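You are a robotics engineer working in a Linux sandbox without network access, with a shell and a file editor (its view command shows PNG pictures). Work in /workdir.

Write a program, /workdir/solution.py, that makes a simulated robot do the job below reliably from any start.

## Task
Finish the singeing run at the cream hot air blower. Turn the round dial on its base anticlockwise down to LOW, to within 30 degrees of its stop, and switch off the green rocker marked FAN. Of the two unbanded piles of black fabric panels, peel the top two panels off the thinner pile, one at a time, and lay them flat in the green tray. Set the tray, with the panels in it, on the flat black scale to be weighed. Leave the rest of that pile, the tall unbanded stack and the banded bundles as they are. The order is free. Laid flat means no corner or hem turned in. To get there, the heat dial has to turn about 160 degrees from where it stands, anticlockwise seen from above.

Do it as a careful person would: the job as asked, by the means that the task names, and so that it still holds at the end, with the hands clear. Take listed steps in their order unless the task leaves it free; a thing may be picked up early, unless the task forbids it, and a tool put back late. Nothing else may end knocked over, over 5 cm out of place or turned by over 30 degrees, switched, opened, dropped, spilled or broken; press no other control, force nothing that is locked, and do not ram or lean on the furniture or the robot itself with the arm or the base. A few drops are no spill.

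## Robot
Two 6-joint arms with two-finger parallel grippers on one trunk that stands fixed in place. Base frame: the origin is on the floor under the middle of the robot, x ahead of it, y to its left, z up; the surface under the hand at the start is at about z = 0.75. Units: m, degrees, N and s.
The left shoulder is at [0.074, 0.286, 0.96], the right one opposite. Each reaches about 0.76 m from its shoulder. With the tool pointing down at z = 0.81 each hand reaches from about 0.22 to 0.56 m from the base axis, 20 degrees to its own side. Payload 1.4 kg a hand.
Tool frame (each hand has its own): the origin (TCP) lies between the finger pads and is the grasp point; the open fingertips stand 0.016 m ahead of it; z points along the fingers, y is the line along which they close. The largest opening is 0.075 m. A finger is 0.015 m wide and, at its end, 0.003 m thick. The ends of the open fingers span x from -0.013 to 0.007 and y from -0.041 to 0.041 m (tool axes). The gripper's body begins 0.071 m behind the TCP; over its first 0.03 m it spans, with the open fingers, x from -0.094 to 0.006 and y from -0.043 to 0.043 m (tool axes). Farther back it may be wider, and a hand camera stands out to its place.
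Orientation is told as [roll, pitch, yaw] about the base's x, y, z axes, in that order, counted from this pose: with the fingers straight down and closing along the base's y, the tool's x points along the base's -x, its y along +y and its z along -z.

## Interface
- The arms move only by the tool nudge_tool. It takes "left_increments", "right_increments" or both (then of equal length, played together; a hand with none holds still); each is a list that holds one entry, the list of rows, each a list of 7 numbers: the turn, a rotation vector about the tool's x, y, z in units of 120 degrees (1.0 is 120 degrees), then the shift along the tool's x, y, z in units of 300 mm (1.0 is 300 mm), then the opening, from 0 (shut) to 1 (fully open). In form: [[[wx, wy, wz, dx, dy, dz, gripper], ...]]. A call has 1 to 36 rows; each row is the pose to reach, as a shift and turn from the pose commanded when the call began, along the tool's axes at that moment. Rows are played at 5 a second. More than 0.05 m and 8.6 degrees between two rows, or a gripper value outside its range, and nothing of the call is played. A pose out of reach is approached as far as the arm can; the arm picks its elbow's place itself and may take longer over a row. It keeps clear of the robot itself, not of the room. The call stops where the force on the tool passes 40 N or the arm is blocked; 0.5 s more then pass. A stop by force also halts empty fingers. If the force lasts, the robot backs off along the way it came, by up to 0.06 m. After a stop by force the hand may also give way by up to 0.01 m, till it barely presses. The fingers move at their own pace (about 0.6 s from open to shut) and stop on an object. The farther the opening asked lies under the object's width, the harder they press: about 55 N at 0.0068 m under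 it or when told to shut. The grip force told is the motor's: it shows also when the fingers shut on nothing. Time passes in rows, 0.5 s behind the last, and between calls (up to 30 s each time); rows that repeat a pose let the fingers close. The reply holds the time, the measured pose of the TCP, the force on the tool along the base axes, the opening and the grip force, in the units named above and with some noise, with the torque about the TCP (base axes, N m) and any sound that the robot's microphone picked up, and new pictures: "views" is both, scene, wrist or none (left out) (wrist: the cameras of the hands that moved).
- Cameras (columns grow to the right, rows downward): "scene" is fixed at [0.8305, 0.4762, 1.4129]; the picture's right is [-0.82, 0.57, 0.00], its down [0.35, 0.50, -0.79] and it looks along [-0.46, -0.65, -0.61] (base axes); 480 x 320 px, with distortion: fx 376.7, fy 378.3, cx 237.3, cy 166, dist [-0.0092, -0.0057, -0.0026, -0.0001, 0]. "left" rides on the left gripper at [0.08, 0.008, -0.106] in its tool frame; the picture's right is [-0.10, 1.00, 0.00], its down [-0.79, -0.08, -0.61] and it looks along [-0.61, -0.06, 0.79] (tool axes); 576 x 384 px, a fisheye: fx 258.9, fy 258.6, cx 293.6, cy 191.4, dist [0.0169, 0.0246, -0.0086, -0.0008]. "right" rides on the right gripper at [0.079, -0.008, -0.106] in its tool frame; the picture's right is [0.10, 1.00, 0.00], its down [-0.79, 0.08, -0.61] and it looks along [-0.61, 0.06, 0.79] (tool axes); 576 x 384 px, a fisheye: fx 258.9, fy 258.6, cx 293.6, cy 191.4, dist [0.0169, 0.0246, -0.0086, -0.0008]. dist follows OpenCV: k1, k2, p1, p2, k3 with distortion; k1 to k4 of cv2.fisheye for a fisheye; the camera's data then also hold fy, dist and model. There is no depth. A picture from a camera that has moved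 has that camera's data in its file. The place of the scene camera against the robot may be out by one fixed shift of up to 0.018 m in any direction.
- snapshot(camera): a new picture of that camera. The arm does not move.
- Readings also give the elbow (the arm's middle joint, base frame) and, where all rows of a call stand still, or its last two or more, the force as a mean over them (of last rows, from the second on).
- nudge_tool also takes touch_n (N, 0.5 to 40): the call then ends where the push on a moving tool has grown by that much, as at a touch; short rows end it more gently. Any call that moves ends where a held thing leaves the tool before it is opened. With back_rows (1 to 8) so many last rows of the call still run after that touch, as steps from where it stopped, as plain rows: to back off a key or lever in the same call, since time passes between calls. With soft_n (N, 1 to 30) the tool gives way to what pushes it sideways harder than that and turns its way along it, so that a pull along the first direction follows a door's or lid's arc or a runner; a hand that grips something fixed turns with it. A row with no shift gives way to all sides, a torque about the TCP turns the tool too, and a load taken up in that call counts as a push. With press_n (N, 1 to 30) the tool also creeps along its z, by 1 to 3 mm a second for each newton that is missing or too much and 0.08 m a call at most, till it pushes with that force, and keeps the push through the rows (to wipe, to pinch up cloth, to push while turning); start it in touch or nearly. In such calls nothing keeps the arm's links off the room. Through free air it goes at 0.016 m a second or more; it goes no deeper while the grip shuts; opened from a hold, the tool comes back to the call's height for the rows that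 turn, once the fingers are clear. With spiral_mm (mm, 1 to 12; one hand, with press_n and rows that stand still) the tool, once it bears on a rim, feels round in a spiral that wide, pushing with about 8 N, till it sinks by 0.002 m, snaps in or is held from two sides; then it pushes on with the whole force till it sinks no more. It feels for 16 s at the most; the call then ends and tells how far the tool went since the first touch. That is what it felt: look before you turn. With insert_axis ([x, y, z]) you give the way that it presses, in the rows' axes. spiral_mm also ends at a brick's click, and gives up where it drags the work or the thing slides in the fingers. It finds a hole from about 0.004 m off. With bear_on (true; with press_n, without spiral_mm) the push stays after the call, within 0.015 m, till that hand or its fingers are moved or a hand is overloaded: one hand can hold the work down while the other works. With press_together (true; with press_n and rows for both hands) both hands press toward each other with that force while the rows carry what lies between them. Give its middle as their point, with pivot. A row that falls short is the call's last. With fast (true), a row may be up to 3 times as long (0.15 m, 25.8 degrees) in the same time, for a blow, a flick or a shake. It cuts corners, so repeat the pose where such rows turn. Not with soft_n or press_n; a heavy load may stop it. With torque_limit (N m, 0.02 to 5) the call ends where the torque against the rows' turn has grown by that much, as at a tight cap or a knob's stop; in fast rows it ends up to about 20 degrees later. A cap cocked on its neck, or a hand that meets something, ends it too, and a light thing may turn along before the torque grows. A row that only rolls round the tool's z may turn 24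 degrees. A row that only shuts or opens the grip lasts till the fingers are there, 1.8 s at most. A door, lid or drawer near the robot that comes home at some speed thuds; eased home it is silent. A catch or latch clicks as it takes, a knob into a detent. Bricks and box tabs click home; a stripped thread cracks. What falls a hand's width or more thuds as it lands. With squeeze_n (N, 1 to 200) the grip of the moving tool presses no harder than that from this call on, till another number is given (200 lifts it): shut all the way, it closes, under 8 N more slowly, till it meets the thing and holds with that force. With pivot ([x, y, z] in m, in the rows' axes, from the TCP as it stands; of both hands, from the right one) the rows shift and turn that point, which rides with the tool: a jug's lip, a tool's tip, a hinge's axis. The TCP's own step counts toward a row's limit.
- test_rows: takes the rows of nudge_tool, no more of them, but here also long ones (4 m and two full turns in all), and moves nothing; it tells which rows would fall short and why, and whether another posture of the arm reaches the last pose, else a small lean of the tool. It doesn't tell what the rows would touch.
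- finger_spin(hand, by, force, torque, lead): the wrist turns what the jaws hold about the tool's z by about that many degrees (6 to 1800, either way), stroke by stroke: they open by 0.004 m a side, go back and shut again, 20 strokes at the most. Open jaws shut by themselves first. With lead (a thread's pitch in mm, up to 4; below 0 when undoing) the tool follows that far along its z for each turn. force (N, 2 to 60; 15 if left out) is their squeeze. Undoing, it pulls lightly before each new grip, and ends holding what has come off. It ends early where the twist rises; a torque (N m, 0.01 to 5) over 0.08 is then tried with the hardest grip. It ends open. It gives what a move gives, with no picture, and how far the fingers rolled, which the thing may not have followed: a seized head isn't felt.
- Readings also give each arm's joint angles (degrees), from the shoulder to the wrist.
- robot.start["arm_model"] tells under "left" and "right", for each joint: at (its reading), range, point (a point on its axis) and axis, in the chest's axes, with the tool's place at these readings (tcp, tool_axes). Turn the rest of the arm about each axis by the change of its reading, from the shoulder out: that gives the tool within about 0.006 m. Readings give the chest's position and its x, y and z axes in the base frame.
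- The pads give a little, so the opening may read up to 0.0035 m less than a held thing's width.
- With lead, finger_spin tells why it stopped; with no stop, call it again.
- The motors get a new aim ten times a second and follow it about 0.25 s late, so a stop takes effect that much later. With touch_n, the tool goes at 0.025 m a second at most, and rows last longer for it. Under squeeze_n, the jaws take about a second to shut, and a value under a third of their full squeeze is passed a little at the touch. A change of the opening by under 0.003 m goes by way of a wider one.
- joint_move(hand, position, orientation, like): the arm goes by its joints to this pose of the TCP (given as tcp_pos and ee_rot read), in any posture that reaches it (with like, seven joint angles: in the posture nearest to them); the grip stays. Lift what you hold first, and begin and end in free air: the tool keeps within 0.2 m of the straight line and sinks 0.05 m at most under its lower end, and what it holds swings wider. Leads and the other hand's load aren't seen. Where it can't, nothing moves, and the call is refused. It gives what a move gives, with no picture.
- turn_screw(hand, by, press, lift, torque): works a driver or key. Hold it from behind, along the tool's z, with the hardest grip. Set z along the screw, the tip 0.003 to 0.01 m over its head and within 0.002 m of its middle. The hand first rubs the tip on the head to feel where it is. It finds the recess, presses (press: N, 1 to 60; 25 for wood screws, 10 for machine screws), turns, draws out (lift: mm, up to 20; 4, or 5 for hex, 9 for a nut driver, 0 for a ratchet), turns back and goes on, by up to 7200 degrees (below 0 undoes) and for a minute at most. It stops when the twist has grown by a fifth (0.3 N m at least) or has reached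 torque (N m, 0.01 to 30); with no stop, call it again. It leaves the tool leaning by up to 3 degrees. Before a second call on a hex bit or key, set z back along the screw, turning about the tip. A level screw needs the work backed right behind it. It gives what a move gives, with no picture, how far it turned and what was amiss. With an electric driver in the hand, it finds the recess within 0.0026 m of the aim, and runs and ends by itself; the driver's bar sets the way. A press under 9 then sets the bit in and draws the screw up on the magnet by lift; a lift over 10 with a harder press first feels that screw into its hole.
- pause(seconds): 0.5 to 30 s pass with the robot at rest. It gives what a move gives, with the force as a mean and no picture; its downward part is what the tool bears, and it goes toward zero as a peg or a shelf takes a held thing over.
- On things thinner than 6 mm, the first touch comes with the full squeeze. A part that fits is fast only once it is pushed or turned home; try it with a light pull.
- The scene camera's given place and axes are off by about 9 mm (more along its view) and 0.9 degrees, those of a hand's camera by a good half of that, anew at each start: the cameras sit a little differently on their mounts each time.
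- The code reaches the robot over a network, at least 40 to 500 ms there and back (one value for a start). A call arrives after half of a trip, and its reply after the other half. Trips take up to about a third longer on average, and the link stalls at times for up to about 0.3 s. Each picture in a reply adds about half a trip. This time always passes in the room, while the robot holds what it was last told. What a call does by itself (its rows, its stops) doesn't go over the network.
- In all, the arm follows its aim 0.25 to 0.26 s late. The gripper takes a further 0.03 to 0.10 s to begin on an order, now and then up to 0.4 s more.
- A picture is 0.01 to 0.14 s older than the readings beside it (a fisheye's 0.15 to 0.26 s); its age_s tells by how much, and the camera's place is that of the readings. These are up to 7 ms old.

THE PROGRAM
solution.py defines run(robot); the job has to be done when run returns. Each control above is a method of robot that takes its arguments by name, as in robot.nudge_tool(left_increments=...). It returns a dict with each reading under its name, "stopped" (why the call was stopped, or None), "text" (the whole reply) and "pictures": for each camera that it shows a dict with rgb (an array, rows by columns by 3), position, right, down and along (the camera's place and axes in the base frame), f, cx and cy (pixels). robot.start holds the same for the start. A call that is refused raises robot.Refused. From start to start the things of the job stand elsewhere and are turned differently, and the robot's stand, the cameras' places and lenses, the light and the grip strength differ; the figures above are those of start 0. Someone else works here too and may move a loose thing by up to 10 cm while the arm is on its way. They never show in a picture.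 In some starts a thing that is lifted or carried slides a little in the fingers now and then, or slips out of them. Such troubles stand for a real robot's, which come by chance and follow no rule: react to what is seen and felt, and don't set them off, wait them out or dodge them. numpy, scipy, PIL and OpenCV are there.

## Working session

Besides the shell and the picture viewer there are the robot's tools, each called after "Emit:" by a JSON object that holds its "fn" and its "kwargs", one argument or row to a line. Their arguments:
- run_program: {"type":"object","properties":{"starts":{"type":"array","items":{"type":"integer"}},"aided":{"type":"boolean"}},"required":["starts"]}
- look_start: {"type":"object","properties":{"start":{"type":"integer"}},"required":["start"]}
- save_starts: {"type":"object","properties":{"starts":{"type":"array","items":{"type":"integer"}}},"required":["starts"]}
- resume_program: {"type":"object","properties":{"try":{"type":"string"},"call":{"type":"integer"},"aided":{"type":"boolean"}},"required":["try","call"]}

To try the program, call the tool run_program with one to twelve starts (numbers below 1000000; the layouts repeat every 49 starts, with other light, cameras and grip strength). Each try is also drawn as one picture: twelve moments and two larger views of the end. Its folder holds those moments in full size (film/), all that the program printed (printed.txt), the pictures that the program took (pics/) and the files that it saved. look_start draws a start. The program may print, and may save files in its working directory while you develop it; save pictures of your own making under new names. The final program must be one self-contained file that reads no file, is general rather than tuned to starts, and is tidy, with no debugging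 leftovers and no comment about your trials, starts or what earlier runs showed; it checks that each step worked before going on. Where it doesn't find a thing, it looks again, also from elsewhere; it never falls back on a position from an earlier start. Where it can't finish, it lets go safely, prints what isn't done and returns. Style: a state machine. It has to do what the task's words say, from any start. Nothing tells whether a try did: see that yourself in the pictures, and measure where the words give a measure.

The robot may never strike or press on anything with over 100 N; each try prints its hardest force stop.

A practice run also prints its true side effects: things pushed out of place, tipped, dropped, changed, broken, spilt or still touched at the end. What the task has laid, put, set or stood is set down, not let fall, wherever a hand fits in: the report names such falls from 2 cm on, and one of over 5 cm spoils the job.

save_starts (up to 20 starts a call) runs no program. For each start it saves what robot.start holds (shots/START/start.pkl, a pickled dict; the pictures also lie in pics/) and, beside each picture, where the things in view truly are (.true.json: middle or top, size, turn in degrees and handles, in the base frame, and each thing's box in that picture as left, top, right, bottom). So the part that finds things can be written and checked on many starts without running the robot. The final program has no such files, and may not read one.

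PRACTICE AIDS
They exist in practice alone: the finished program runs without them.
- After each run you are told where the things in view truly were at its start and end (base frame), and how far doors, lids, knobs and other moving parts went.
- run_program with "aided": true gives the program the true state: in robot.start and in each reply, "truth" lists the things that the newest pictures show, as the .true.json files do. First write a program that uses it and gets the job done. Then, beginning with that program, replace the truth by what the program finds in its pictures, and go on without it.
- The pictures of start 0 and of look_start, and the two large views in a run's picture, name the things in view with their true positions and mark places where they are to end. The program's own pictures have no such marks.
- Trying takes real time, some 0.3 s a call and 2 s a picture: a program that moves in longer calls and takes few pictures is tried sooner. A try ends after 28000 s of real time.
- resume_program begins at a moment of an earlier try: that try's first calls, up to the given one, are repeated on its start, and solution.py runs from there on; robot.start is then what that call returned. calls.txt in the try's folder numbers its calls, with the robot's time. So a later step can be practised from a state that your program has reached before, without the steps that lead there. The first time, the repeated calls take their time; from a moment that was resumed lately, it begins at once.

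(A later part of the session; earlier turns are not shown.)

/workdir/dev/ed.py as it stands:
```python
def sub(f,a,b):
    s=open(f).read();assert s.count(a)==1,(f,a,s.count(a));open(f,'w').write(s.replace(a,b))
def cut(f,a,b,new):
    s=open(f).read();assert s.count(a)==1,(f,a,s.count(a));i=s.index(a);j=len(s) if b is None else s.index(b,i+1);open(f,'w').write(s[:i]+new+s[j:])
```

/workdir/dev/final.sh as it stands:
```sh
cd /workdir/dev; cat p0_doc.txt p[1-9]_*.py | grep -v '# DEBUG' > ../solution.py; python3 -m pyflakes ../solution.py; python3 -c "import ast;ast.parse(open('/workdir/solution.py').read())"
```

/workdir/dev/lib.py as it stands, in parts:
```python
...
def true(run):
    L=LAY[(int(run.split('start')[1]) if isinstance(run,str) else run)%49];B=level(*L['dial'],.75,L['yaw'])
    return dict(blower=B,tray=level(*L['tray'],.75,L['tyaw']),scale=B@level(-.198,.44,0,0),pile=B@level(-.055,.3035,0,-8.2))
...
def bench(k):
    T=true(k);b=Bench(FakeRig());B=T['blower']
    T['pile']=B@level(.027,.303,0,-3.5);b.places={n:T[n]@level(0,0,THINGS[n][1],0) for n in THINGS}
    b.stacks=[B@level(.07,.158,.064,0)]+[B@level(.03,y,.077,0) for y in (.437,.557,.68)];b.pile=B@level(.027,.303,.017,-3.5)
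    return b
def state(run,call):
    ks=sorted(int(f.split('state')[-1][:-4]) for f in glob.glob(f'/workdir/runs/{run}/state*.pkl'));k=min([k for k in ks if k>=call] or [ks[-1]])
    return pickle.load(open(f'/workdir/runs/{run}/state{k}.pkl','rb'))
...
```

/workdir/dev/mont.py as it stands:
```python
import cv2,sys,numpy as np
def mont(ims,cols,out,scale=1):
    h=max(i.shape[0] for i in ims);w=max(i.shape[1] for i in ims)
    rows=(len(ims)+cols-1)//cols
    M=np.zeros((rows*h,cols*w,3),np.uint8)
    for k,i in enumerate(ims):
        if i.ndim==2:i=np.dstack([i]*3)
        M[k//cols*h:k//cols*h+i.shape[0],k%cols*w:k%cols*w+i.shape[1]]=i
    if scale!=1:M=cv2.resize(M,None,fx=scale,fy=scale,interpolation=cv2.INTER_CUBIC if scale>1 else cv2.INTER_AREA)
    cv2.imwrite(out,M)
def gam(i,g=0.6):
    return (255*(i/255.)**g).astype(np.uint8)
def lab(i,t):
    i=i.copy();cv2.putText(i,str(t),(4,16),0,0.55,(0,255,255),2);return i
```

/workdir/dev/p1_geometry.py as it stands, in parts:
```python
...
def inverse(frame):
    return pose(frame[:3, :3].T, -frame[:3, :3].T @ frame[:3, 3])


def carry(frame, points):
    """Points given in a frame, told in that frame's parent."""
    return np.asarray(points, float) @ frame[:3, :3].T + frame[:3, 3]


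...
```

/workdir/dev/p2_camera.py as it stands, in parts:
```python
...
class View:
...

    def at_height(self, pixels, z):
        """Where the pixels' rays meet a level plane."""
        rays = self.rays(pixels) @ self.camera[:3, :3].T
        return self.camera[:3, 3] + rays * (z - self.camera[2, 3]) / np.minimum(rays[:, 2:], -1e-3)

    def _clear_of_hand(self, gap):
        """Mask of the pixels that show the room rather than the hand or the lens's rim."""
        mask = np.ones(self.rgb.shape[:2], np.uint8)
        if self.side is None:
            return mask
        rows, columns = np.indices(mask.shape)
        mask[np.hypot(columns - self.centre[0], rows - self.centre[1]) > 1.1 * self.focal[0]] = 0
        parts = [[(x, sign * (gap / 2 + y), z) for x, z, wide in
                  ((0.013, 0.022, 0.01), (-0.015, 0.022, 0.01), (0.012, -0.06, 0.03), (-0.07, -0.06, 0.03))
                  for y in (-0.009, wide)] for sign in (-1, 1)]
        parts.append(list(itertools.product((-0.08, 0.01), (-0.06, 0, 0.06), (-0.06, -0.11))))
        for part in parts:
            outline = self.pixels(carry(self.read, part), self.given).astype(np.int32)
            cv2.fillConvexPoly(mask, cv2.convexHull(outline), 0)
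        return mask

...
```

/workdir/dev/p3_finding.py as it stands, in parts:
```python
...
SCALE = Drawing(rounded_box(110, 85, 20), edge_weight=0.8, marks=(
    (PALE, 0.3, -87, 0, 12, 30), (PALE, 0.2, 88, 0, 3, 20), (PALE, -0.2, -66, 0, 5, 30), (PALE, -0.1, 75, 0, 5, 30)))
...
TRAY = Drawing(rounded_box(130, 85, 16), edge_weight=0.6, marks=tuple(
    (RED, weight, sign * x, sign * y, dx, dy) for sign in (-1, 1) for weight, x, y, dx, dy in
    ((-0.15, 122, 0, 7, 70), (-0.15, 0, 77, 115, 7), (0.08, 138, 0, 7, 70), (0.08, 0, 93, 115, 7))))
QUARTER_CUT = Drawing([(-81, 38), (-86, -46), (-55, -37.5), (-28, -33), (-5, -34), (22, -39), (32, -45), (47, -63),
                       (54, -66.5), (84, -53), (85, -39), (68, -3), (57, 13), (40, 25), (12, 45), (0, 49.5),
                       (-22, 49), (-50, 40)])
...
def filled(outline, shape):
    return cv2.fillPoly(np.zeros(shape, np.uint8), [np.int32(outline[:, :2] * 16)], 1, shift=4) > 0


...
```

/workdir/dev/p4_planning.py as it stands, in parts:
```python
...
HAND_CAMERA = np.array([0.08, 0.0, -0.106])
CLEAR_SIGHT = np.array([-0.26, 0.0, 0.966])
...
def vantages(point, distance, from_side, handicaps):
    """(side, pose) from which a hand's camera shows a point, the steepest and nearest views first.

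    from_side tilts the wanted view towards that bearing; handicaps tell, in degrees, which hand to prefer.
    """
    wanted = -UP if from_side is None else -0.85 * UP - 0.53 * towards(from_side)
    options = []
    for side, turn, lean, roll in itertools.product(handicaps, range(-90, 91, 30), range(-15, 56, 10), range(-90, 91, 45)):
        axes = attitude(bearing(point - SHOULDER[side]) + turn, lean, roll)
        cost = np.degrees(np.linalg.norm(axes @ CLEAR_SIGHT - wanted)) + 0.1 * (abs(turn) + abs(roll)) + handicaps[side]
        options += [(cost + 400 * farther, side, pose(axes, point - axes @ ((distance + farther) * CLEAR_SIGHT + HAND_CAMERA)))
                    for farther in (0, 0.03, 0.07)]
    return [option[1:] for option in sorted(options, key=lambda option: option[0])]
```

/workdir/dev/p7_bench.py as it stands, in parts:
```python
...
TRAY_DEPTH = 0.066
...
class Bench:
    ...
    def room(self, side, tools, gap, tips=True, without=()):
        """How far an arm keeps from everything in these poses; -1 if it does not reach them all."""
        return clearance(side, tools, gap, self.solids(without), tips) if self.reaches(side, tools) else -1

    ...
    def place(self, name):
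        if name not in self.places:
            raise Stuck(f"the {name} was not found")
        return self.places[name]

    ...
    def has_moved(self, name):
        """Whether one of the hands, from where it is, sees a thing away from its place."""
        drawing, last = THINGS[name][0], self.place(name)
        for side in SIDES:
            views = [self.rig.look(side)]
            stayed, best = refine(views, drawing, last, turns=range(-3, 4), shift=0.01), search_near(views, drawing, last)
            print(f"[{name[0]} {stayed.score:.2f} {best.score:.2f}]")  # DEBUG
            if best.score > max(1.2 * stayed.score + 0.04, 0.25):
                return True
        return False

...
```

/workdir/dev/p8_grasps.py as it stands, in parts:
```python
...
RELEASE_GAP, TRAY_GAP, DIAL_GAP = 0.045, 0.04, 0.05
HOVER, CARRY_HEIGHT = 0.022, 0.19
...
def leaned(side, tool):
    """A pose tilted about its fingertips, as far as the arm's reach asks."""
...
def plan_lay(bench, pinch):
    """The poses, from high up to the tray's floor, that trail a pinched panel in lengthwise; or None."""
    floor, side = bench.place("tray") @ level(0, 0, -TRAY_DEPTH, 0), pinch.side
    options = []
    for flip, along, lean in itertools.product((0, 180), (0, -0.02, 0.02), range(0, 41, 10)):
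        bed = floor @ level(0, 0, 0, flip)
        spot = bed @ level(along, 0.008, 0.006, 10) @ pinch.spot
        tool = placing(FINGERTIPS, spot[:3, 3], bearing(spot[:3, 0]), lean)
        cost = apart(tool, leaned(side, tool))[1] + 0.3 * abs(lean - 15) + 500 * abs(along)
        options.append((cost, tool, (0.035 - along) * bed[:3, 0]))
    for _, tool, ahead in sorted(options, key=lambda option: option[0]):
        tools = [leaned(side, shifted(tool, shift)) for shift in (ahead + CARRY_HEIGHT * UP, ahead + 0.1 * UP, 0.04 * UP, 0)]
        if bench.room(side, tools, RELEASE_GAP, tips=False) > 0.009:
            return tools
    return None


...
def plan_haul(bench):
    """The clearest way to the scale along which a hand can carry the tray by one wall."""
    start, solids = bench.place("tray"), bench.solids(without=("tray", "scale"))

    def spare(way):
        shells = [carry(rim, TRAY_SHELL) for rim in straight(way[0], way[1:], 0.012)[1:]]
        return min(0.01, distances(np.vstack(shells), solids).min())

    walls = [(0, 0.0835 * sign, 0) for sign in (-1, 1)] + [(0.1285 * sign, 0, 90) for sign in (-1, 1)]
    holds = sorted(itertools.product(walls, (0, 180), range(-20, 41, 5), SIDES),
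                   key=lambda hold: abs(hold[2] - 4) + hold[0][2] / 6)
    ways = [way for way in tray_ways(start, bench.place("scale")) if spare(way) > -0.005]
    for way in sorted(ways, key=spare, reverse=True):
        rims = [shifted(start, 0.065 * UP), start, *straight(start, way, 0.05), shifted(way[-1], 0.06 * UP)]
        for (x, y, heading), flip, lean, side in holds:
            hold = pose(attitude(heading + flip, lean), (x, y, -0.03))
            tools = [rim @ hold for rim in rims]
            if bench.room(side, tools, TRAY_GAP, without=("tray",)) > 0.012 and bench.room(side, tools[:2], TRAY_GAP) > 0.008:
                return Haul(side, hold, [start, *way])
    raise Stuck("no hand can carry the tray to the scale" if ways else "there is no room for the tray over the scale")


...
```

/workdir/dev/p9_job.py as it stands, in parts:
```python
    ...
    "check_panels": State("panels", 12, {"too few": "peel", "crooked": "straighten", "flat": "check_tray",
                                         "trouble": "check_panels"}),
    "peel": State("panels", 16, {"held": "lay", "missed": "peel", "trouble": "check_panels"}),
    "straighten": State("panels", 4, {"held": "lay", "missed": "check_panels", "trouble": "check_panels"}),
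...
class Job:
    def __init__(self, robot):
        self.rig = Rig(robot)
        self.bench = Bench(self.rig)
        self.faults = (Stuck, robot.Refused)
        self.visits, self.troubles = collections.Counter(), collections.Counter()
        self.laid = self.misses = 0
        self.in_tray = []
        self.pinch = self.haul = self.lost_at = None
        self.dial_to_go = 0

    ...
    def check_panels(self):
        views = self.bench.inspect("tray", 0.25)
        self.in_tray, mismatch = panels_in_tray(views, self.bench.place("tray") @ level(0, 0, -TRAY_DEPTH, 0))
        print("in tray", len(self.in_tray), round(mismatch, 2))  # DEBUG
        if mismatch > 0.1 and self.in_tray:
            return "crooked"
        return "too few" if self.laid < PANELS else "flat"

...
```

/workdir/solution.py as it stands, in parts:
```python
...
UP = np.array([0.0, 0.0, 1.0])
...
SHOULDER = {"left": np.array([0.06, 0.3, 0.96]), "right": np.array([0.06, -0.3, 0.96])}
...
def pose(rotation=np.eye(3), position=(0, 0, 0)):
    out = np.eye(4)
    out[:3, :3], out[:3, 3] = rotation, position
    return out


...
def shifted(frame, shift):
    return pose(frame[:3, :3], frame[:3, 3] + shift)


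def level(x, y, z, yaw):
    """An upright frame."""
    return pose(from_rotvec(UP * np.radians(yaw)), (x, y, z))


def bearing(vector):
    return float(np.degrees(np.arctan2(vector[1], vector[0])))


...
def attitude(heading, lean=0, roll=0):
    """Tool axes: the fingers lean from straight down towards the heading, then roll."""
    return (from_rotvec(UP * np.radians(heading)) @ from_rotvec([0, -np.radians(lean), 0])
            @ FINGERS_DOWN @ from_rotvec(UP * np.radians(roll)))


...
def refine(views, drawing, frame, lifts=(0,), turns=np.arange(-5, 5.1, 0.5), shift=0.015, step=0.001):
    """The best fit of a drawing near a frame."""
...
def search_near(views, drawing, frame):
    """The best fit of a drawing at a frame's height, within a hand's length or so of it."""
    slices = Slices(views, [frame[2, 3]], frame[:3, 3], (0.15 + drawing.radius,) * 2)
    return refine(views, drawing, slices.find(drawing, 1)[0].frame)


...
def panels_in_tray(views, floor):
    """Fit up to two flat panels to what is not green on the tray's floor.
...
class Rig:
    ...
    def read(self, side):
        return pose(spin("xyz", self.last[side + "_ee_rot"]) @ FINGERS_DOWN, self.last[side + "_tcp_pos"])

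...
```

```bash
cd /workdir/dev; python3 - <<'E'
from ed import *
cut('p2_camera.py','    def at_height','    def _clear_of_hand','')
cut('p4_planning.py','    for side, turn, lean, roll in itertools.product(handicaps','    return [option[1:]','''    angles = itertools.product(range(-90, 91, 30), range(-15, 56, 10), range(-90, 91, 45))
    for side, (turn, lean, roll) in itertools.product(handicaps, angles):
        axes = attitude(bearing(point - SHOULDER[side]) + turn, lean, roll)
        cost = np.degrees(np.linalg.norm(axes @ CLEAR_SIGHT - wanted)) + 0.1 * (abs(turn) + abs(roll)) + handicaps[side]
        for farther in (0, 0.03, 0.07):
            tool = pose(axes, point - axes @ ((distance + farther) * CLEAR_SIGHT + HAND_CAMERA))
            options.append((cost + 400 * farther, side, tool))
''')
sub('p7_bench.py','''            stayed, best = refine(views, drawing, last, turns=range(-3, 4), shift=0.01), search_near(views, drawing, last)
''','''            stayed = refine(views, drawing, last, turns=range(-3, 4), shift=0.01)
            best = search_near(views, drawing, last)
''')
sub('p8_grasps.py','''        tools = [leaned(side, shifted(tool, shift)) for shift in (ahead + CARRY_HEIGHT * UP, ahead + 0.1 * UP, 0.04 * UP, 0)]
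''','''        shifts = (ahead + CARRY_HEIGHT * UP, ahead + 0.1 * UP, 0.04 * UP, 0)
        tools = [leaned(side, shifted(tool, shift)) for shift in shifts]
''')
sub('p8_grasps.py','''            if bench.room(side, tools, TRAY_GAP, without=("tray",)) > 0.012 and bench.room(side, tools[:2], TRAY_GAP) > 0.008:
''','''            if (bench.room(side, tools, TRAY_GAP, without=("tray",)) > 0.012
                    and bench.room(side, tools[:2], TRAY_GAP) > 0.008):
''')
sub('p9_job.py','self.faults = (Stuck, robot.Refused)','self.faults = (Stuck, robot.Refused, ValueError, IndexError, cv2.error)')
sub('p9_job.py','''        if mismatch > 0.1 and self.in_tray:
            return "crooked"
''','''        if self.laid and not self.in_tray:
            self.laid -= 1
            self.lost_at = floor[:3, 3]
            return "gone"
        if self.laid and mismatch > 0.1:
            return "crooked"
''')
sub('p9_job.py','''        self.in_tray, mismatch = panels_in_tray(views, self.bench.place("tray") @ level(0, 0, -TRAY_DEPTH, 0))
''','''        floor = self.bench.place("tray") @ level(0, 0, -TRAY_DEPTH, 0)
        self.in_tray, mismatch = panels_in_tray(views, floor)
''')
sub('p9_job.py','''                                         "trouble": "check_panels"}),
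    "peel"''','''                                         "gone": "fetch_stray", "trouble": "check_panels"}),
    "peel"''')
import pickle,glob,numpy as np
C=np.array([np.r_[s['chest position'],np.ravel(s['chest axes'])] for s in (pickle.load(open(f,'rb')) for f in glob.glob('/workdir/shots/*/start.pkl'))]);print(len(C),np.ptp(C,axis=0).round(4))
E
cat > lint.py <<'E'
import ast,builtins,re,symtable
s=open('/workdir/solution.py').read();T=symtable.symtable(s,'s','exec');G={x.get_name() for x in T.get_symbols() if x.is_assigned() or x.is_imported() or x.is_namespace()}
def walk(t):
    for x in t.get_symbols():
        if x.is_global() and x.get_name() not in G and not hasattr(builtins,x.get_name()):print('undefined',x.get_name(),t.get_name())
    for c in t.get_children():walk(c)
walk(T);t=ast.parse(s);names=set(G)
for n in ast.walk(t):
    if isinstance(n,(ast.FunctionDef,ast.ClassDef)):names.add(n.name)
    if isinstance(n,ast.Attribute) and isinstance(n.ctx,ast.Store):names.add(n.attr)
    if isinstance(n,ast.FunctionDef):
        st={m.id for m in ast.walk(n) if isinstance(m,ast.Name) and isinstance(m.ctx,ast.Store)}|{a.arg for a in n.args.args};ld={m.id for m in ast.walk(n) if isinstance(m,ast.Name) and isinstance(m.ctx,ast.Load)}
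        if st-ld-{'_'}:print('unused local',n.name,st-ld-{'_'})
print('unused',[n for n in names if len(re.findall(r'\b'+n+r'\b',s))<2],'long',[k+1 for k,l in enumerate(s.split('\n')) if len(l)>120],'prints',s.count('print('),'blank3','\n\n\n\n' in s)
E
echo "cd /workdir/dev; cat p0_doc.txt p[1-9]_*.py | grep -v '# DEBUG' > ../solution.py; python3 lint.py" > final.sh; bash final.sh; grep -n "print(" ../solution.py
```

```text
60 [0.0005 0.0004 0.0005 0.     0.0002 0.     0.0002 0.     0.     0.
 0.     0.    ]
unused [] long [] prints 4 blank3 False
1251:                print(f"Not done: {PARTS[state.part].undone}.")
1258:                print(f"Trouble in {name}: {fault}")
1274:                print(f"Not done: taking the {side} hand clear ({fault}).")
1327:            print(f"Trouble with a pinch: {fault}")
```

```bash
cd /workdir/dev; cat t33.py; python3 t33.py | tail -15; cat /workdir/runs/027_start30/out.txt | tail -30 | paste -sd' ' | cut -c1-600
```

```text
from lib import *
for run in sorted(r for a in sys.argv[1:] for r in glob.glob('/workdir/runs/'+a)):
    L=pickle.load(open(f'{run}/log.pkl','rb'));M=pickle.load(open(f'{run}/marks.pkl','rb'));E=pickle.load(open(f'{run}/errors.pkl','rb'));o=[]
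    for (c,n),(c2,_) in zip(M,M[1:]):
        if n!='lay':continue
        s=[s for s in SIDES if L[c-1][2].get(s+'_finger_gap',1)<.02]
        if not s:continue
        s=s[0];z=[]
        for k in range(c-2,c2):
            r=L[k][2]
            if r.get(s+'_finger_gap',1)>.02:continue
            tip=carry(true_pose(s,rd(r,s),E[s]),FINGERTIPS);P=[t for t in r.get('truth') or [] if t['name']=='black quarter panel' and np.linalg.norm(t['centre']-tip)<.08]
            if P:z.append(int(round(1000*(max(t['top_z'] for t in P)-tip[2]))))
        o.append(' '.join(map(str,z)))
    print(run[-12:],' | '.join(o))
N20 z15 @417,503 [w57 F14 g3>3.2] | N20 z14 @419,499 [w57 F14 g3>3.2] | N20 z12 @416,499 [w57 F15 g6>5.2] thick 5.2 55/46 eased 7.6 51/14 shut 3.3 49/14 | N20 z10 @409,499 [w57 F15 g13>11.3] thick 11.3 42/35 eased 14.4 44/11 shut 3.3 47/10 | N20 z8 @413,495 [w57 F16 g14>13.5] thick 13.5 41/33 eased 19.6 44/9 shut 13.2 45/9 thick 13.2 45/9 eased 18.9 48/9 shut 13.3 48/9 | z6
```

```bash
cd /workdir/dev; cat > t40.py <<'E'
from lib import *
TR={}
for f in glob.glob('/workdir/runs/0*start30/log.pkl'):
    for n,kw,r in pickle.load(open(f,'rb'))[:110]:
        for t in r.get('truth') or []:
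            if 'banded' in t['name'] or 'scale' in t['name']:TR.setdefault((t['name'],tuple(np.round(t.get('centre',t.get('top')),2))),t)
for k,t in TR.items():
    if t['name']!='banded black panel':print({a:b for a,b in t.items() if a in('name','centre','top','size','yaw')})
B=true(30)['blower'];S=true(30)['scale'];b=state('019_start30',80);print([ (inverse(B)@s)[:3,3].round(3).tolist()+[round(bearing((inverse(B)@s)[:3,0]))] for s in b[2]])
res=.002;N=400;o=np.array([-.2,.05]);px=lambda p:(np.asarray(p)[...,:2]-o)/res
occ=np.zeros((N,N),bool)
for s in b[2]:occ|=filled(px(carry(s,QUARTER_CUT.outline)),(N,N))
beam=filled(px([(-.083,0),(.163,0),(.163,.433),(-.083,.433)]),(N,N));sc=filled(px(carry(S,SCALE.outline)),(N,N));margin=(ndimage.distance_transform_edt(sc)-ndimage.distance_transform_edt(~sc))*res
im=np.zeros((N,N,3),np.uint8)+255;im[sc]=(200,200,200);im[beam]//=2;im[occ]=0
for shrink in (0,.005,.01,.02):
    O=np.float32(beam|(ndimage.distance_transform_edt(occ)*res>shrink));best=[]
    for yaw in range(0,180,2):
        K=np.float32(filled(carry(level(0,0,0,yaw),TRAY.outline)/res+80,(161,161)));free=cv2.filter2D(O,-1,K)<.5;m=np.where(free,margin,-1);i=np.unravel_index(m.argmax(),m.shape);best.append((m[i],yaw,i[1]*res+o[0],i[0]*res+o[1]))
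    m,yaw,x,y=max(best);print(shrink,round(m,3),yaw,round(x,3),round(y,3),carry(inverse(S),(x,y,.75)).round(3))
    if shrink in(0,.01):cv2.polylines(im,[np.int32(px(carry(level(x,y,0,yaw),TRAY.outline)))],True,(0,160,0) if shrink==0 else (0,0,255))
cv2.imwrite('/workdir/view/a.png',im[::-1])
E
python3 t40.py
```

```text
{'name': 'kitchen scale pan', 'top': [0.168, 0.451, 0.768], 'size': [0.146, 0.14], 'yaw': -45.0}
{'name': 'kitchen scale', 'centre': [0.156, 0.438, 0.759], 'size': [0.17, 0.22, 0.018], 'yaw': -45.0}
{'name': 'banded black bundle', 'centre': [0.32, 0.599, 0.788], 'size': [0.11, 0.173, 0.077], 'yaw': -45.0}
{'name': 'banded black bundle', 'centre': [0.15, 0.768, 0.782], 'size': [0.11, 0.173, 0.064], 'yaw': -47.0}
{'name': 'kitchen scale tare button', 'centre': [0.134, 0.339, 0.769]}
[[0.028, 0.448, 0.079, 5], [0.026, 0.686, 0.069, 4], [0.027, 0.569, 0.073, 5], [0.076, 0.16, 0.063, 0]]
0 -0.025 4 0.296 0.422 [ 0.088 -0.11   0.   ]
0.005 -0.02 6 0.296 0.43 [ 0.093 -0.105  0.   ]
0.01 -0.004 0 0.112 0.52 [0.027 0.089 0.   ]
0.02 0.006 0 0.124 0.52 [0.035 0.08  0.   ]
```

View /workdir/view/a.png

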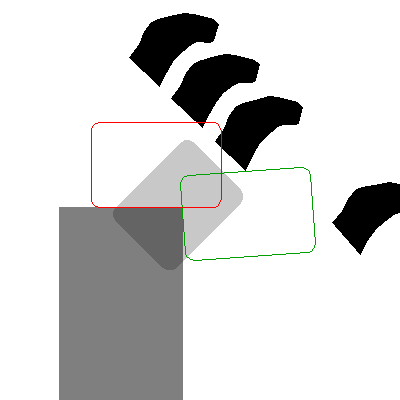

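```bash
cd /workdir/dev; bash final.sh; cp ../solution.py old/final_a.py
```

```text
unused [] long [] prints 4 blank3 False
```

Emit:
{"fn": "run_program", "kwargs": {
  "starts": [1002,1003,1004,1005,1006,1007,1008,1009,1010,1011,1012,1013]
}}

```text
start 1002: the program ran to its end; ended at 412 s after 225 calls; force stops 0; side effects: none; picture: runs/036_start1002/film.png
truly, at the start (base frame, m): heat dial middle [0.618, -0.19, 0.797], turned to 60.0 degrees (shut -110.0, open 110.0); black quarter panel middle [0.649, 0.102, 0.767], its own corners [[0.569, 0.155, 0.767], [0.557, 0.072, 0.767], [0.728, 0.051, 0.767], [0.709, 0.116, 0.767]], 100% lying open; done tray top [0.397, 0.038, 0.754], turned 2.0 degrees; black quarter panel middle [0.652, 0.101, 0.765], its own corners [[0.568, 0.146, 0.765], [0.564, 0.062, 0.765], [0.737, 0.058, 0.765], [0.711, 0.121, 0.765]], 100% lying open; green tray middle [0.397, 0.038, 0.785], turned 2.0 degrees; kitchen scale pan top [0.438, 0.25, 0.768], turned -90.0 degrees; fan switch middle [0.712, -0.166, 0.788], turned to 12.0 degrees (shut -12.0, open 12.0); kitchen scale tare button middle [0.334, 0.195, 0.769], slid to -0.0 (shut 0.0, open 0.002); kitchen scale middle [0.42, 0.25, 0.759], turned -90.0 degrees; bag of panels middle [0.456, -0.729, 0.785]; empty plastic bag middle [0.265, -0.65, 0.636], its own corners [[0.243, -0.588, 0.563], [0.244, -0.714, 0.563], [0.289, -0.716, 0.563], [0.294, -0.583, 0.564]], 24% lying open; rubber band middle [0.562, -0.657, 0.751]
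truly, at the end (base frame, m): heat dial middle [0.618, -0.19, 0.797], turned to -103.1 degrees (shut -110.0, open 110.0); black quarter panel middle [0.441, 0.259, 0.773], its own corners [[0.405, 0.171, 0.773], [0.489, 0.176, 0.773], [0.476, 0.347, 0.773], [0.416, 0.315, 0.773]], 100% lying open; done tray top [0.449, 0.254, 0.772], turned 90.0 degrees; black quarter panel middle [0.45, 0.263, 0.775], its own corners [[0.425, 0.172, 0.775], [0.507, 0.186, 0.773], [0.47, 0.355, 0.775], [0.416, 0.313, 0.775]], 100% lying open; green tray middle [0.449, 0.254, 0.803], turned 90.0 degrees; kitchen scale pan top [0.438, 0.25, 0.768], turned -90.0 degrees; fan switch middle [0.711, -0.166, 0.788], turned to -12.0 degrees (shut -12.0, open 12.0); kitchen scale middle [0.42, 0.25, 0.759], turned -90.0 degrees; kitchen scale tare button middle [0.334, 0.195, 0.769], slid to -0.0 (shut 0.0, open 0.002); banded black panel middle [0.649, 0.367, 0.821], its own corners [[0.563, 0.406, 0.821], [0.57, 0.322, 0.824], [0.736, 0.331, 0.821], [0.706, 0.391, 0.821]], 100% lying open; banded black panel middle [0.65, 0.365, 0.819], its own corners [[0.563, 0.405, 0.819], [0.564, 0.321, 0.819], [0.737, 0.327, 0.819], [0.707, 0.388, 0.819]], 100% lying open; banded black panel middle [0.65, 0.365, 0.817], its own corners [[0.563, 0.404, 0.817], [0.564, 0.32, 0.817], [0.737, 0.327, 0.817], [0.707, 0.388, 0.817]], 100% lying open; plastic template middle [0.415, 0.708, 0.751], turned -90.0 degrees
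truly, parts that move: heat dial turns from -110 (shut) to 110 (open) degrees: 60 at the start, -103.1 to 60 on the way, -103.1 at the end; fan switch turns from -12 (shut) to 12 (open) degrees: 12 at the start, -12 to 12 on the way, -12 at the end; kitchen scale tare button slides from 0 (shut) to 2 (open) mm: -0 at the start, -0 to -0 on the way, -0 at the end; blower head turns from -12 (shut) to 20 (open) degrees: 0.1 at the start, 0.1 to 0.1 on the way, 0.1 at the end; heater switch turns from -12 (shut) to 12 (open) degrees: -12 at the start, -12 to -12 on the way, -12 at the end

start 1003: the program ran to its end; ended at 411 s after 222 calls; force stops 0; side effects: none; picture: runs/036_start1003/film.png
truly, at the start (base frame, m): heat dial middle [0.568, -0.24, 0.797], turned to 60.0 degrees (shut -110.0, open 110.0); black quarter panel middle [0.599, 0.052, 0.767], its own corners [[0.519, 0.105, 0.767], [0.507, 0.022, 0.767], [0.678, 0.001, 0.767], [0.659, 0.066, 0.767]], 100% lying open; done tray top [0.344, -0.062, 0.754], turned -84.0 degrees; black quarter panel middle [0.602, 0.051, 0.765], its own corners [[0.518, 0.096, 0.765], [0.514, 0.012, 0.765], [0.687, 0.008, 0.765], [0.661, 0.071, 0.765]], 100% lying open; green tray middle [0.344, -0.062, 0.785], turned -84.0 degrees; kitchen scale pan top [0.388, 0.2, 0.768], turned -90.0 degrees; fan switch middle [0.662, -0.216, 0.788], turned to 12.0 degrees (shut -12.0, open 12.0); kitchen scale tare button middle [0.284, 0.145, 0.769], slid to -0.0 (shut 0.0, open 0.002); kitchen scale middle [0.37, 0.2, 0.759], turned -90.0 degrees; bag of panels middle [0.406, -0.779, 0.785]; black quarter panel middle [0.6, 0.05, 0.762], its own corners [[0.517, 0.098, 0.762], [0.51, 0.014,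 0.762], [0.683, 0.004, 0.762], [0.659, 0.068, 0.762]], 100% lying open; black quarter panel middle [0.6, 0.05, 0.758], its own corners [[0.518, 0.099, 0.758], [0.51, 0.015, 0.758], [0.683, 0.003, 0.758], [0.66, 0.068, 0.758]], 100% lying open; black quarter panel middle [0.602, 0.05, 0.76], its own corners [[0.521, 0.101, 0.76], [0.511, 0.018, 0.76], [0.683, 0.001, 0.76], [0.662, 0.065, 0.76]], 100% lying open; banded black bundle middle [0.6, 0.197, 0.788], turned -90.0 degrees; black quarter panel middle [0.602, 0.051, 0.756], its own corners [[0.521, 0.101, 0.756], [0.511, 0.018, 0.756], [0.684, 0.002, 0.756], [0.662, 0.067, 0.756]], 100% lying open; black quarter panel middle [0.602, 0.05, 0.755], its own corners [[0.52, 0.099, 0.754], [0.512, 0.016, 0.755], [0.684, 0.003, 0.754], [0.662, 0.067, 0.755]], 100% lying open
truly, at the end (base frame, m): heat dial middle [0.568, -0.24, 0.797], turned to -101.6 degrees (shut -110.0, open 110.0); black quarter panel middle [0.393, 0.195, 0.773], its own corners [[0.426, 0.284, 0.773], [0.343, 0.277, 0.773], [0.361, 0.106, 0.773], [0.42, 0.14, 0.773]], 100% lying open; done tray top [0.394, 0.199, 0.772], turned -90.0 degrees; black quarter panel middle [0.408, 0.194, 0.775], its own corners [[0.434, 0.283, 0.775], [0.351, 0.271, 0.775], [0.385, 0.103, 0.775], [0.441, 0.142, 0.774]], 100% lying open; green tray middle [0.394, 0.199, 0.803], turned -90.0 degrees; kitchen scale pan top [0.388, 0.2, 0.768], turned -90.0 degrees; fan switch middle [0.661, -0.216, 0.788], turned to -12.0 degrees (shut -12.0, open 12.0); kitchen scale middle [0.37, 0.2, 0.759], turned -90.0 degrees; plastic template middle [0.365, 0.658, 0.751], turned -90.0 degrees; white rubber band middle [0.555, 0.323, 0.786]; banded black panel middle [0.599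, 0.317, 0.821], its own corners [[0.513, 0.356, 0.821], [0.52, 0.272, 0.824], [0.686, 0.281, 0.821], [0.656, 0.342, 0.821]], 100% lying open; banded black panel middle [0.6, 0.315, 0.819], its own corners [[0.513, 0.355, 0.819], [0.514, 0.271, 0.819], [0.687, 0.277, 0.819], [0.657, 0.338, 0.819]], 100% lying open; banded black panel middle [0.6, 0.315, 0.817], its own corners [[0.512, 0.354, 0.817], [0.514, 0.27, 0.817], [0.687, 0.277, 0.817], [0.657, 0.338, 0.817]], 100% lying open; kitchen scale tare button middle [0.284, 0.145, 0.769], slid to -0.0 (shut 0.0, open 0.002); banded black panel middle [0.6, 0.314, 0.816], its own corners [[0.513, 0.354, 0.815], [0.514, 0.27, 0.815], [0.687, 0.276, 0.815], [0.657, 0.337, 0.815]], 100% lying open; banded black bundle middle [0.599, 0.437, 0.782], turned -92.0 degrees
truly, parts that move: heat dial turns from -110 (shut) to 110 (open) degrees: 60 at the start, -101.6 to 60 on the way, -101.6 at the end; fan switch turns from -12 (shut) to 12 (open) degrees: 12 at the start, -12 to 12 on the way, -12 at the end; kitchen scale tare button slides from 0 (shut) to 2 (open) mm: -0 at the start, -0 to -0 on the way, -0 at the end; blower head turns from -12 (shut) to 20 (open) degrees: 0.1 at the start, 0.1 to 0.1 on the way, 0.1 at the end; heater switch turns from -12 (shut) to 12 (open) degrees: -12 at the start, -12 to -12 on the way, -12 at the end

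start 1004: the program ran to its end; ended at 461 s after 270 calls; force stops 0; side effects: none; picture: runs/036_start1004/film.png
truly, at the start (base frame, m): heat dial middle [0.618, -0.19, 0.797], turned to 60.0 degrees (shut -110.0, open 110.0); black quarter panel middle [0.649, 0.102, 0.767], its own corners [[0.569, 0.155, 0.767], [0.557, 0.072, 0.767], [0.728, 0.051, 0.767], [0.709, 0.116, 0.767]], 100% lying open; done tray top [0.391, -0.01, 0.754], turned 85.0 degrees; black quarter panel middle [0.652, 0.101, 0.765], its own corners [[0.568, 0.146, 0.765], [0.564, 0.062, 0.765], [0.737, 0.058, 0.765], [0.711, 0.121, 0.765]], 100% lying open; green tray middle [0.391, -0.01, 0.785], turned 85.0 degrees; kitchen scale pan top [0.438, 0.25, 0.768], turned -90.0 degrees; fan switch middle [0.712, -0.166, 0.788], turned to 12.0 degrees (shut -12.0, open 12.0); kitchen scale tare button middle [0.334, 0.195, 0.769], slid to -0.0 (shut 0.0, open 0.002); kitchen scale middle [0.42, 0.25, 0.759], turned -90.0 degrees; bag of panels middle [0.456, -0.729, 0.785]; banded black bundle middle [0.65, 0.247, 0.788], turned -90.0 degrees; empty plastic bag middle [0.265, -0.65, 0.636], its own corners [[0.243, -0.588, 0.563], [0.244, -0.714, 0.563], [0.289, -0.716, 0.563], [0.294, -0.583, 0.564]], 24% lying open; black quarter panel middle [0.65, 0.1, 0.762], its own corners [[0.567, 0.148, 0.762], [0.56, 0.064, 0.762], [0.733, 0.054, 0.762], [0.709, 0.118, 0.762]], 100% lying open; black quarter panel middle [0.651, 0.1, 0.764], its own corners [[0.569, 0.148, 0.763], [0.561, 0.065, 0.763], [0.734, 0.053, 0.764], [0.711, 0.117, 0.764]], 100% lying open; black quarter panel middle [0.65, 0.1, 0.758], its own corners [[0.568, 0.149, 0.758], [0.56, 0.065,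 0.758], [0.733, 0.053, 0.758], [0.71, 0.117, 0.758]], 100% lying open; black quarter panel middle [0.652, 0.1, 0.76], its own corners [[0.571, 0.151, 0.76], [0.561, 0.068, 0.76], [0.733, 0.051, 0.76], [0.712, 0.115, 0.76]], 100% lying open
truly, at the end (base frame, m): heat dial middle [0.618, -0.19, 0.797], turned to -104.3 degrees (shut -110.0, open 110.0); black quarter panel middle [0.444, 0.237, 0.774], its own corners [[0.482, 0.324, 0.773], [0.4, 0.323, 0.773], [0.406, 0.151, 0.773], [0.467, 0.18, 0.773]], 100% lying open; done tray top [0.441, 0.243, 0.772], turned 91.0 degrees; black quarter panel middle [0.449, 0.254, 0.777], its own corners [[0.448, 0.347, 0.777], [0.375, 0.313, 0.773], [0.452, 0.161, 0.774], [0.493, 0.215, 0.775]], 100% lying open; green tray middle [0.441, 0.243, 0.803], turned 91.0 degrees; kitchen scale pan top [0.438, 0.25, 0.768], turned -90.0 degrees; fan switch middle [0.711, -0.166, 0.788], turned to -12.0 degrees (shut -12.0, open 12.0); kitchen scale middle [0.42, 0.25, 0.759], turned -90.0 degrees; kitchen scale tare button middle [0.334, 0.195, 0.769], slid to -0.0 (shut 0.0, open 0.002); banded black panel middle [0.649, 0.367, 0.821], its own corners [[0.563, 0.406, 0.821], [0.57, 0.322, 0.824], [0.736, 0.331, 0.821], [0.706, 0.391, 0.821]], 100% lying open; banded black panel middle [0.65, 0.365, 0.819], its own corners [[0.563, 0.405, 0.819], [0.564, 0.321, 0.819], [0.737, 0.327, 0.819], [0.707, 0.388, 0.819]], 100% lying open; bag of panels middle [0.456, -0.729, 0.785]; plastic template middle [0.415, 0.708, 0.751], turned -90.0 degrees; banded black panel middle [0.65, 0.365, 0.817], its own corners [[0.563, 0.404, 0.817], [0.564, 0.32, 0.817], [0.737, 0.327, 0.817], [0.707, 0.388, 0.817]], 100% lying open
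truly, parts that move: heat dial turns from -110 (shut) to 110 (open) degrees: 60 at the start, -104.3 to 60 on the way, -104.3 at the end; fan switch turns from -12 (shut) to 12 (open) degrees: 12 at the start, -12 to 12 on the way, -12 at the end; kitchen scale tare button slides from 0 (shut) to 2 (open) mm: -0 at the start, -0 to -0 on the way, -0 at the end; blower head turns from -12 (shut) to 20 (open) degrees: 0.1 at the start, 0.1 to 0.1 on the way, 0.1 at the end; heater switch turns from -12 (shut) to 12 (open) degrees: -12 at the start, -12 to -12 on the way, -12 at the end

start 1005: the program ran to its end; ended at 416 s after 226 calls; force stops 0; side effects: none; picture: runs/036_start1005/film.png
truly, at the start (base frame, m): heat dial middle [0.568, -0.24, 0.797], turned to 60.0 degrees (shut -110.0, open 110.0); black quarter panel middle [0.599, 0.052, 0.767], its own corners [[0.519, 0.105, 0.767], [0.507, 0.022, 0.767], [0.678, 0.001, 0.767], [0.659, 0.066, 0.767]], 100% lying open; done tray top [0.35, -0.167, 0.754], turned -110.0 degrees; black quarter panel middle [0.602, 0.051, 0.765], its own corners [[0.518, 0.096, 0.765], [0.514, 0.012, 0.765], [0.687, 0.008, 0.765], [0.661, 0.071, 0.765]], 100% lying open; green tray middle [0.35, -0.167, 0.785], turned -110.0 degrees; kitchen scale pan top [0.388, 0.2, 0.768], turned -90.0 degrees; fan switch middle [0.662, -0.216, 0.788], turned to 12.0 degrees (shut -12.0, open 12.0); kitchen scale tare button middle [0.284, 0.145, 0.769], slid to -0.0 (shut 0.0, open 0.002); kitchen scale middle [0.37, 0.2, 0.759], turned -90.0 degrees; hot air blower middle [0.633, -0.318, 0.91], turned -90.0 degrees; banded black bundle middle [0.6, 0.197, 0.788], turned -90.0 degrees; blower head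 middle [0.719, -0.324, 1.063], turned to 0.1 degrees (shut -12.0, open 20.0); heater switch middle [0.661, -0.262, 0.788], turned to -12.0 degrees (shut -12.0, open 12.0); black quarter panel middle [0.6, 0.05, 0.762], its own corners [[0.517, 0.098, 0.762], [0.51, 0.014, 0.762], [0.683, 0.004, 0.762], [0.659, 0.068, 0.762]], 100% lying open; black collar panel middle [0.645, -0.083, 0.814], its own corners [[0.562, -0.026, 0.813], [0.552, -0.119, 0.813], [0.699, -0.14, 0.814], [0.709, -0.045, 0.814]], 100% lying open; black quarter panel middle [0.6, 0.05, 0.758], its own corners [[0.518, 0.099, 0.758], [0.51, 0.015, 0.758], [0.683, 0.003, 0.758], [0.66, 0.068, 0.758]], 100% lying open
truly, at the end (base frame, m): heat dial middle [0.568, -0.24, 0.797], turned to -105.2 degrees (shut -110.0, open 110.0); black quarter panel middle [0.361, 0.2, 0.773], its own corners [[0.395, 0.289, 0.773], [0.311, 0.283, 0.773], [0.328, 0.111, 0.773], [0.388, 0.144, 0.773]], 100% lying open; done tray top [0.392, 0.194, 0.772], turned -90.0 degrees; black quarter panel middle [0.38, 0.202, 0.776], its own corners [[0.413, 0.289, 0.776], [0.33, 0.284, 0.775], [0.347, 0.114, 0.775], [0.407, 0.147, 0.774]], 100% lying open; green tray middle [0.392, 0.194, 0.803], turned -90.0 degrees; kitchen scale pan top [0.388, 0.2, 0.768], turned -90.0 degrees; fan switch middle [0.661, -0.216, 0.788], turned to -12.0 degrees (shut -12.0, open 12.0); kitchen scale middle [0.37, 0.2, 0.759], turned -90.0 degrees; plastic template middle [0.365, 0.658, 0.751], turned -90.0 degrees; banded black panel middle [0.599, 0.317, 0.821], its own corners [[0.513, 0.356, 0.821], [0.52, 0.272, 0.824], [0.686, 0.281, 0.821], [0.656, 0.342, 0.821]], 100% lying open; banded black panel middle [0.6, 0.315, 0.819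], its own corners [[0.513, 0.355, 0.819], [0.514, 0.271, 0.819], [0.687, 0.277, 0.819], [0.657, 0.338, 0.819]], 100% lying open; banded black panel middle [0.6, 0.315, 0.817], its own corners [[0.512, 0.354, 0.817], [0.514, 0.27, 0.817], [0.687, 0.277, 0.817], [0.657, 0.338, 0.817]], 100% lying open; banded black panel middle [0.6, 0.314, 0.816], its own corners [[0.513, 0.354, 0.815], [0.514, 0.27, 0.815], [0.687, 0.276, 0.815], [0.657, 0.337, 0.815]], 100% lying open; kitchen scale tare button middle [0.284, 0.145, 0.769], slid to -0.0 (shut 0.0, open 0.002); banded black bundle middle [0.599, 0.437, 0.782], turned -92.0 degrees; hot air blower middle [0.633, -0.318, 0.91], turned -90.0 degrees
truly, parts that move: heat dial turns from -110 (shut) to 110 (open) degrees: 60 at the start, -105.2 to 60 on the way, -105.2 at the end; fan switch turns from -12 (shut) to 12 (open) degrees: 12 at the start, -12 to 12 on the way, -12 at the end; kitchen scale tare button slides from 0 (shut) to 2 (open) mm: -0 at the start, -0 to -0 on the way, -0 at the end; blower head turns from -12 (shut) to 20 (open) degrees: 0.1 at the start, 0.1 to 0.1 on the way, 0.1 at the end; heater switch turns from -12 (shut) to 12 (open) degrees: -12 at the start, -12 to -12 on the way, -12 at the end

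start 1006: the program ran to its end; ended at 460 s after 225 calls; force stops 0; side effects: none; picture: runs/036_start1006/film.png
truly, at the start (base frame, m): heat dial middle [0.568, -0.29, 0.797], turned to 60.0 degrees (shut -110.0, open 110.0); black quarter panel middle [0.599, 0.002, 0.767], its own corners [[0.519, 0.055, 0.767], [0.507, -0.028, 0.767], [0.678, -0.049, 0.767], [0.659, 0.016, 0.767]], 100% lying open; done tray top [0.347, -0.133, 0.754], turned 120.0 degrees; black quarter panel middle [0.602, 0.001, 0.765], its own corners [[0.518, 0.046, 0.765], [0.514, -0.038, 0.765], [0.687, -0.042, 0.765], [0.661, 0.021, 0.765]], 100% lying open; green tray middle [0.347, -0.133, 0.785], turned 120.0 degrees; kitchen scale pan top [0.388, 0.15, 0.768], turned -90.0 degrees; fan switch middle [0.662, -0.266, 0.788], turned to 12.0 degrees (shut -12.0, open 12.0); kitchen scale tare button middle [0.284, 0.095, 0.769], slid to -0.0 (shut 0.0, open 0.002); kitchen scale middle [0.37, 0.15, 0.759], turned -90.0 degrees; banded black bundle middle [0.6, 0.147, 0.788], turned -90.0 degrees; black quarter panel middle [0.6, 0.0, 0.762], its own corners [[0.517, 0.048, 0.762], [0.51, -0.036, 0.762], [0.683, -0.046, 0.762], [0.659, 0.018, 0.762]], 100% lying open; black quarter panel middle [0.6, 0.0, 0.758], its own corners [[0.518, 0.049, 0.758], [0.51, -0.035, 0.758], [0.683, -0.047, 0.758], [0.66, 0.018, 0.758]], 100% lying open; black quarter panel middle [0.602, 0.001, 0.756], its own corners [[0.521, 0.051, 0.756], [0.511, -0.032, 0.756], [0.684, -0.048, 0.756], [0.662, 0.017, 0.756]], 100% lying open; black quarter panel middle [0.6, 0.0, 0.751], its own corners [[0.519, 0.05, 0.751], [0.509, -0.033, 0.751], [0.682, -0.049, 0.751], [0.66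, 0.015, 0.751]], 100% lying open; black quarter panel middle [0.603, 0.003, 0.753], its own corners [[0.52, 0.05, 0.753], [0.514, -0.034, 0.753], [0.687, -0.042, 0.753], [0.663, 0.021, 0.753]], 100% lying open; white rubber band middle [0.555, 0.273, 0.786]
truly, at the end (base frame, m): heat dial middle [0.568, -0.29, 0.797], turned to -107.2 degrees (shut -110.0, open 110.0); black quarter panel middle [0.387, 0.149, 0.773], its own corners [[0.446, 0.223, 0.773], [0.365, 0.242, 0.773], [0.328, 0.076, 0.773], [0.395, 0.088, 0.773]], 100% lying open; done tray top [0.4, 0.147, 0.772], turned 90.0 degrees; black quarter panel middle [0.393, 0.143, 0.776], its own corners [[0.43, 0.231, 0.777], [0.346, 0.227, 0.773], [0.358, 0.055, 0.774], [0.418, 0.088, 0.774]], 100% lying open; green tray middle [0.4, 0.147, 0.803], turned 90.0 degrees; kitchen scale pan top [0.388, 0.15, 0.768], turned -90.0 degrees; fan switch middle [0.661, -0.266, 0.788], turned to -12.0 degrees (shut -12.0, open 12.0); plastic template middle [0.365, 0.608, 0.751], turned -90.0 degrees; hot air blower middle [0.633, -0.368, 0.91], turned -90.0 degrees; white rubber band middle [0.555, 0.273, 0.786]; banded black bundle middle [0.599, 0.387, 0.782], turned -92.0 degrees; kitchen scale middle [0.37, 0.15, 0.759], turned -90.0 degrees; banded black panel middle [0.599, 0.267, 0.821], its own corners [[0.513, 0.306, 0.821], [0.52, 0.222, 0.824], [0.686, 0.231, 0.821], [0.656, 0.292, 0.821]], 100% lying open; banded black panel middle [0.6, 0.265, 0.819], its own corners [[0.513, 0.305, 0.819], [0.514, 0.221, 0.819], [0.687, 0.227, 0.819], [0.657, 0.288, 0.819]], 100% lying open; taped steel rod middle [0.537, 0.582, 0.758], turned -85.0 degrees; banded black panel middle [0.6, 0.265, 0.817], its own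 corners [[0.512, 0.304, 0.817], [0.514, 0.22, 0.817], [0.687, 0.227, 0.817], [0.657, 0.288, 0.817]], 100% lying open
truly, parts that move: heat dial turns from -110 (shut) to 110 (open) degrees: 60 at the start, -107.2 to 60 on the way, -107.2 at the end; fan switch turns from -12 (shut) to 12 (open) degrees: 12 at the start, -12 to 12 on the way, -12 at the end; kitchen scale tare button slides from 0 (shut) to 2 (open) mm: -0 at the start, -0 to -0 on the way, -0 at the end; blower head turns from -12 (shut) to 20 (open) degrees: 0.1 at the start, 0.1 to 1.3 on the way, 1.3 at the end; heater switch turns from -12 (shut) to 12 (open) degrees: -12 at the start, -12 to -12 on the way, -12 at the end

start 1007: the program ran to its end; ended at 451 s after 239 calls; force stops 0; side effects: none; picture: runs/036_start1007/film.png
truly, at the start (base frame, m): heat dial middle [0.618, -0.24, 0.797], turned to 60.0 degrees (shut -110.0, open 110.0); black quarter panel middle [0.649, 0.052, 0.767], its own corners [[0.569, 0.105, 0.767], [0.557, 0.022, 0.767], [0.728, 0.001, 0.767], [0.709, 0.066, 0.767]], 100% lying open; done tray top [0.386, -0.148, 0.754], turned -88.0 degrees; black quarter panel middle [0.652, 0.051, 0.765], its own corners [[0.568, 0.096, 0.765], [0.564, 0.012, 0.765], [0.737, 0.008, 0.765], [0.711, 0.071, 0.765]], 100% lying open; green tray middle [0.386, -0.148, 0.785], turned -88.0 degrees; kitchen scale pan top [0.438, 0.2, 0.768], turned -90.0 degrees; fan switch middle [0.712, -0.216, 0.788], turned to 12.0 degrees (shut -12.0, open 12.0); kitchen scale tare button middle [0.334, 0.145, 0.769], slid to -0.0 (shut 0.0, open 0.002); kitchen scale middle [0.42, 0.2, 0.759], turned -90.0 degrees
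truly, at the end (base frame, m): heat dial middle [0.618, -0.24, 0.797], turned to -104.3 degrees (shut -110.0, open 110.0); black quarter panel middle [0.435, 0.203, 0.773], its own corners [[0.475, 0.289, 0.773], [0.391, 0.287, 0.773], [0.397, 0.116, 0.773], [0.458, 0.146, 0.773]], 100% lying open; done tray top [0.445, 0.196, 0.772], turned -90.0 degrees; black quarter panel middle [0.446, 0.201, 0.776], its own corners [[0.475, 0.29, 0.775], [0.391, 0.28, 0.775], [0.418, 0.112, 0.775], [0.476, 0.148, 0.775]], 100% lying open; green tray middle [0.445, 0.196, 0.803], turned -90.0 degrees; kitchen scale pan top [0.438, 0.2, 0.768], turned -90.0 degrees; fan switch middle [0.711, -0.216, 0.788], turned to -12.0 degrees (shut -12.0, open 12.0); kitchen scale middle [0.42, 0.2, 0.759], turned -90.0 degrees; plastic template middle [0.415, 0.658, 0.751], turned -90.0 degrees; kitchen scale tare button middle [0.334, 0.145, 0.769], slid to -0.0 (shut 0.0, open 0.002); white rubber band middle [0.605, 0.323, 0.786]
truly, parts that move: heat dial turns from -110 (shut) to 110 (open) degrees: 60 at the start, -104.3 to 60 on the way, -104.3 at the end; fan switch turns from -12 (shut) to 12 (open) degrees: 12 at the start, -12 to 12 on the way, -12 at the end; kitchen scale tare button slides from 0 (shut) to 2 (open) mm: -0 at the start, -0 to -0 on the way, -0 at the end; blower head turns from -12 (shut) to 20 (open) degrees: 0.1 at the start, 0.1 to 0.1 on the way, 0.1 at the end; heater switch turns from -12 (shut) to 12 (open) degrees: -12 at the start, -12 to -12 on the way, -12 at the end

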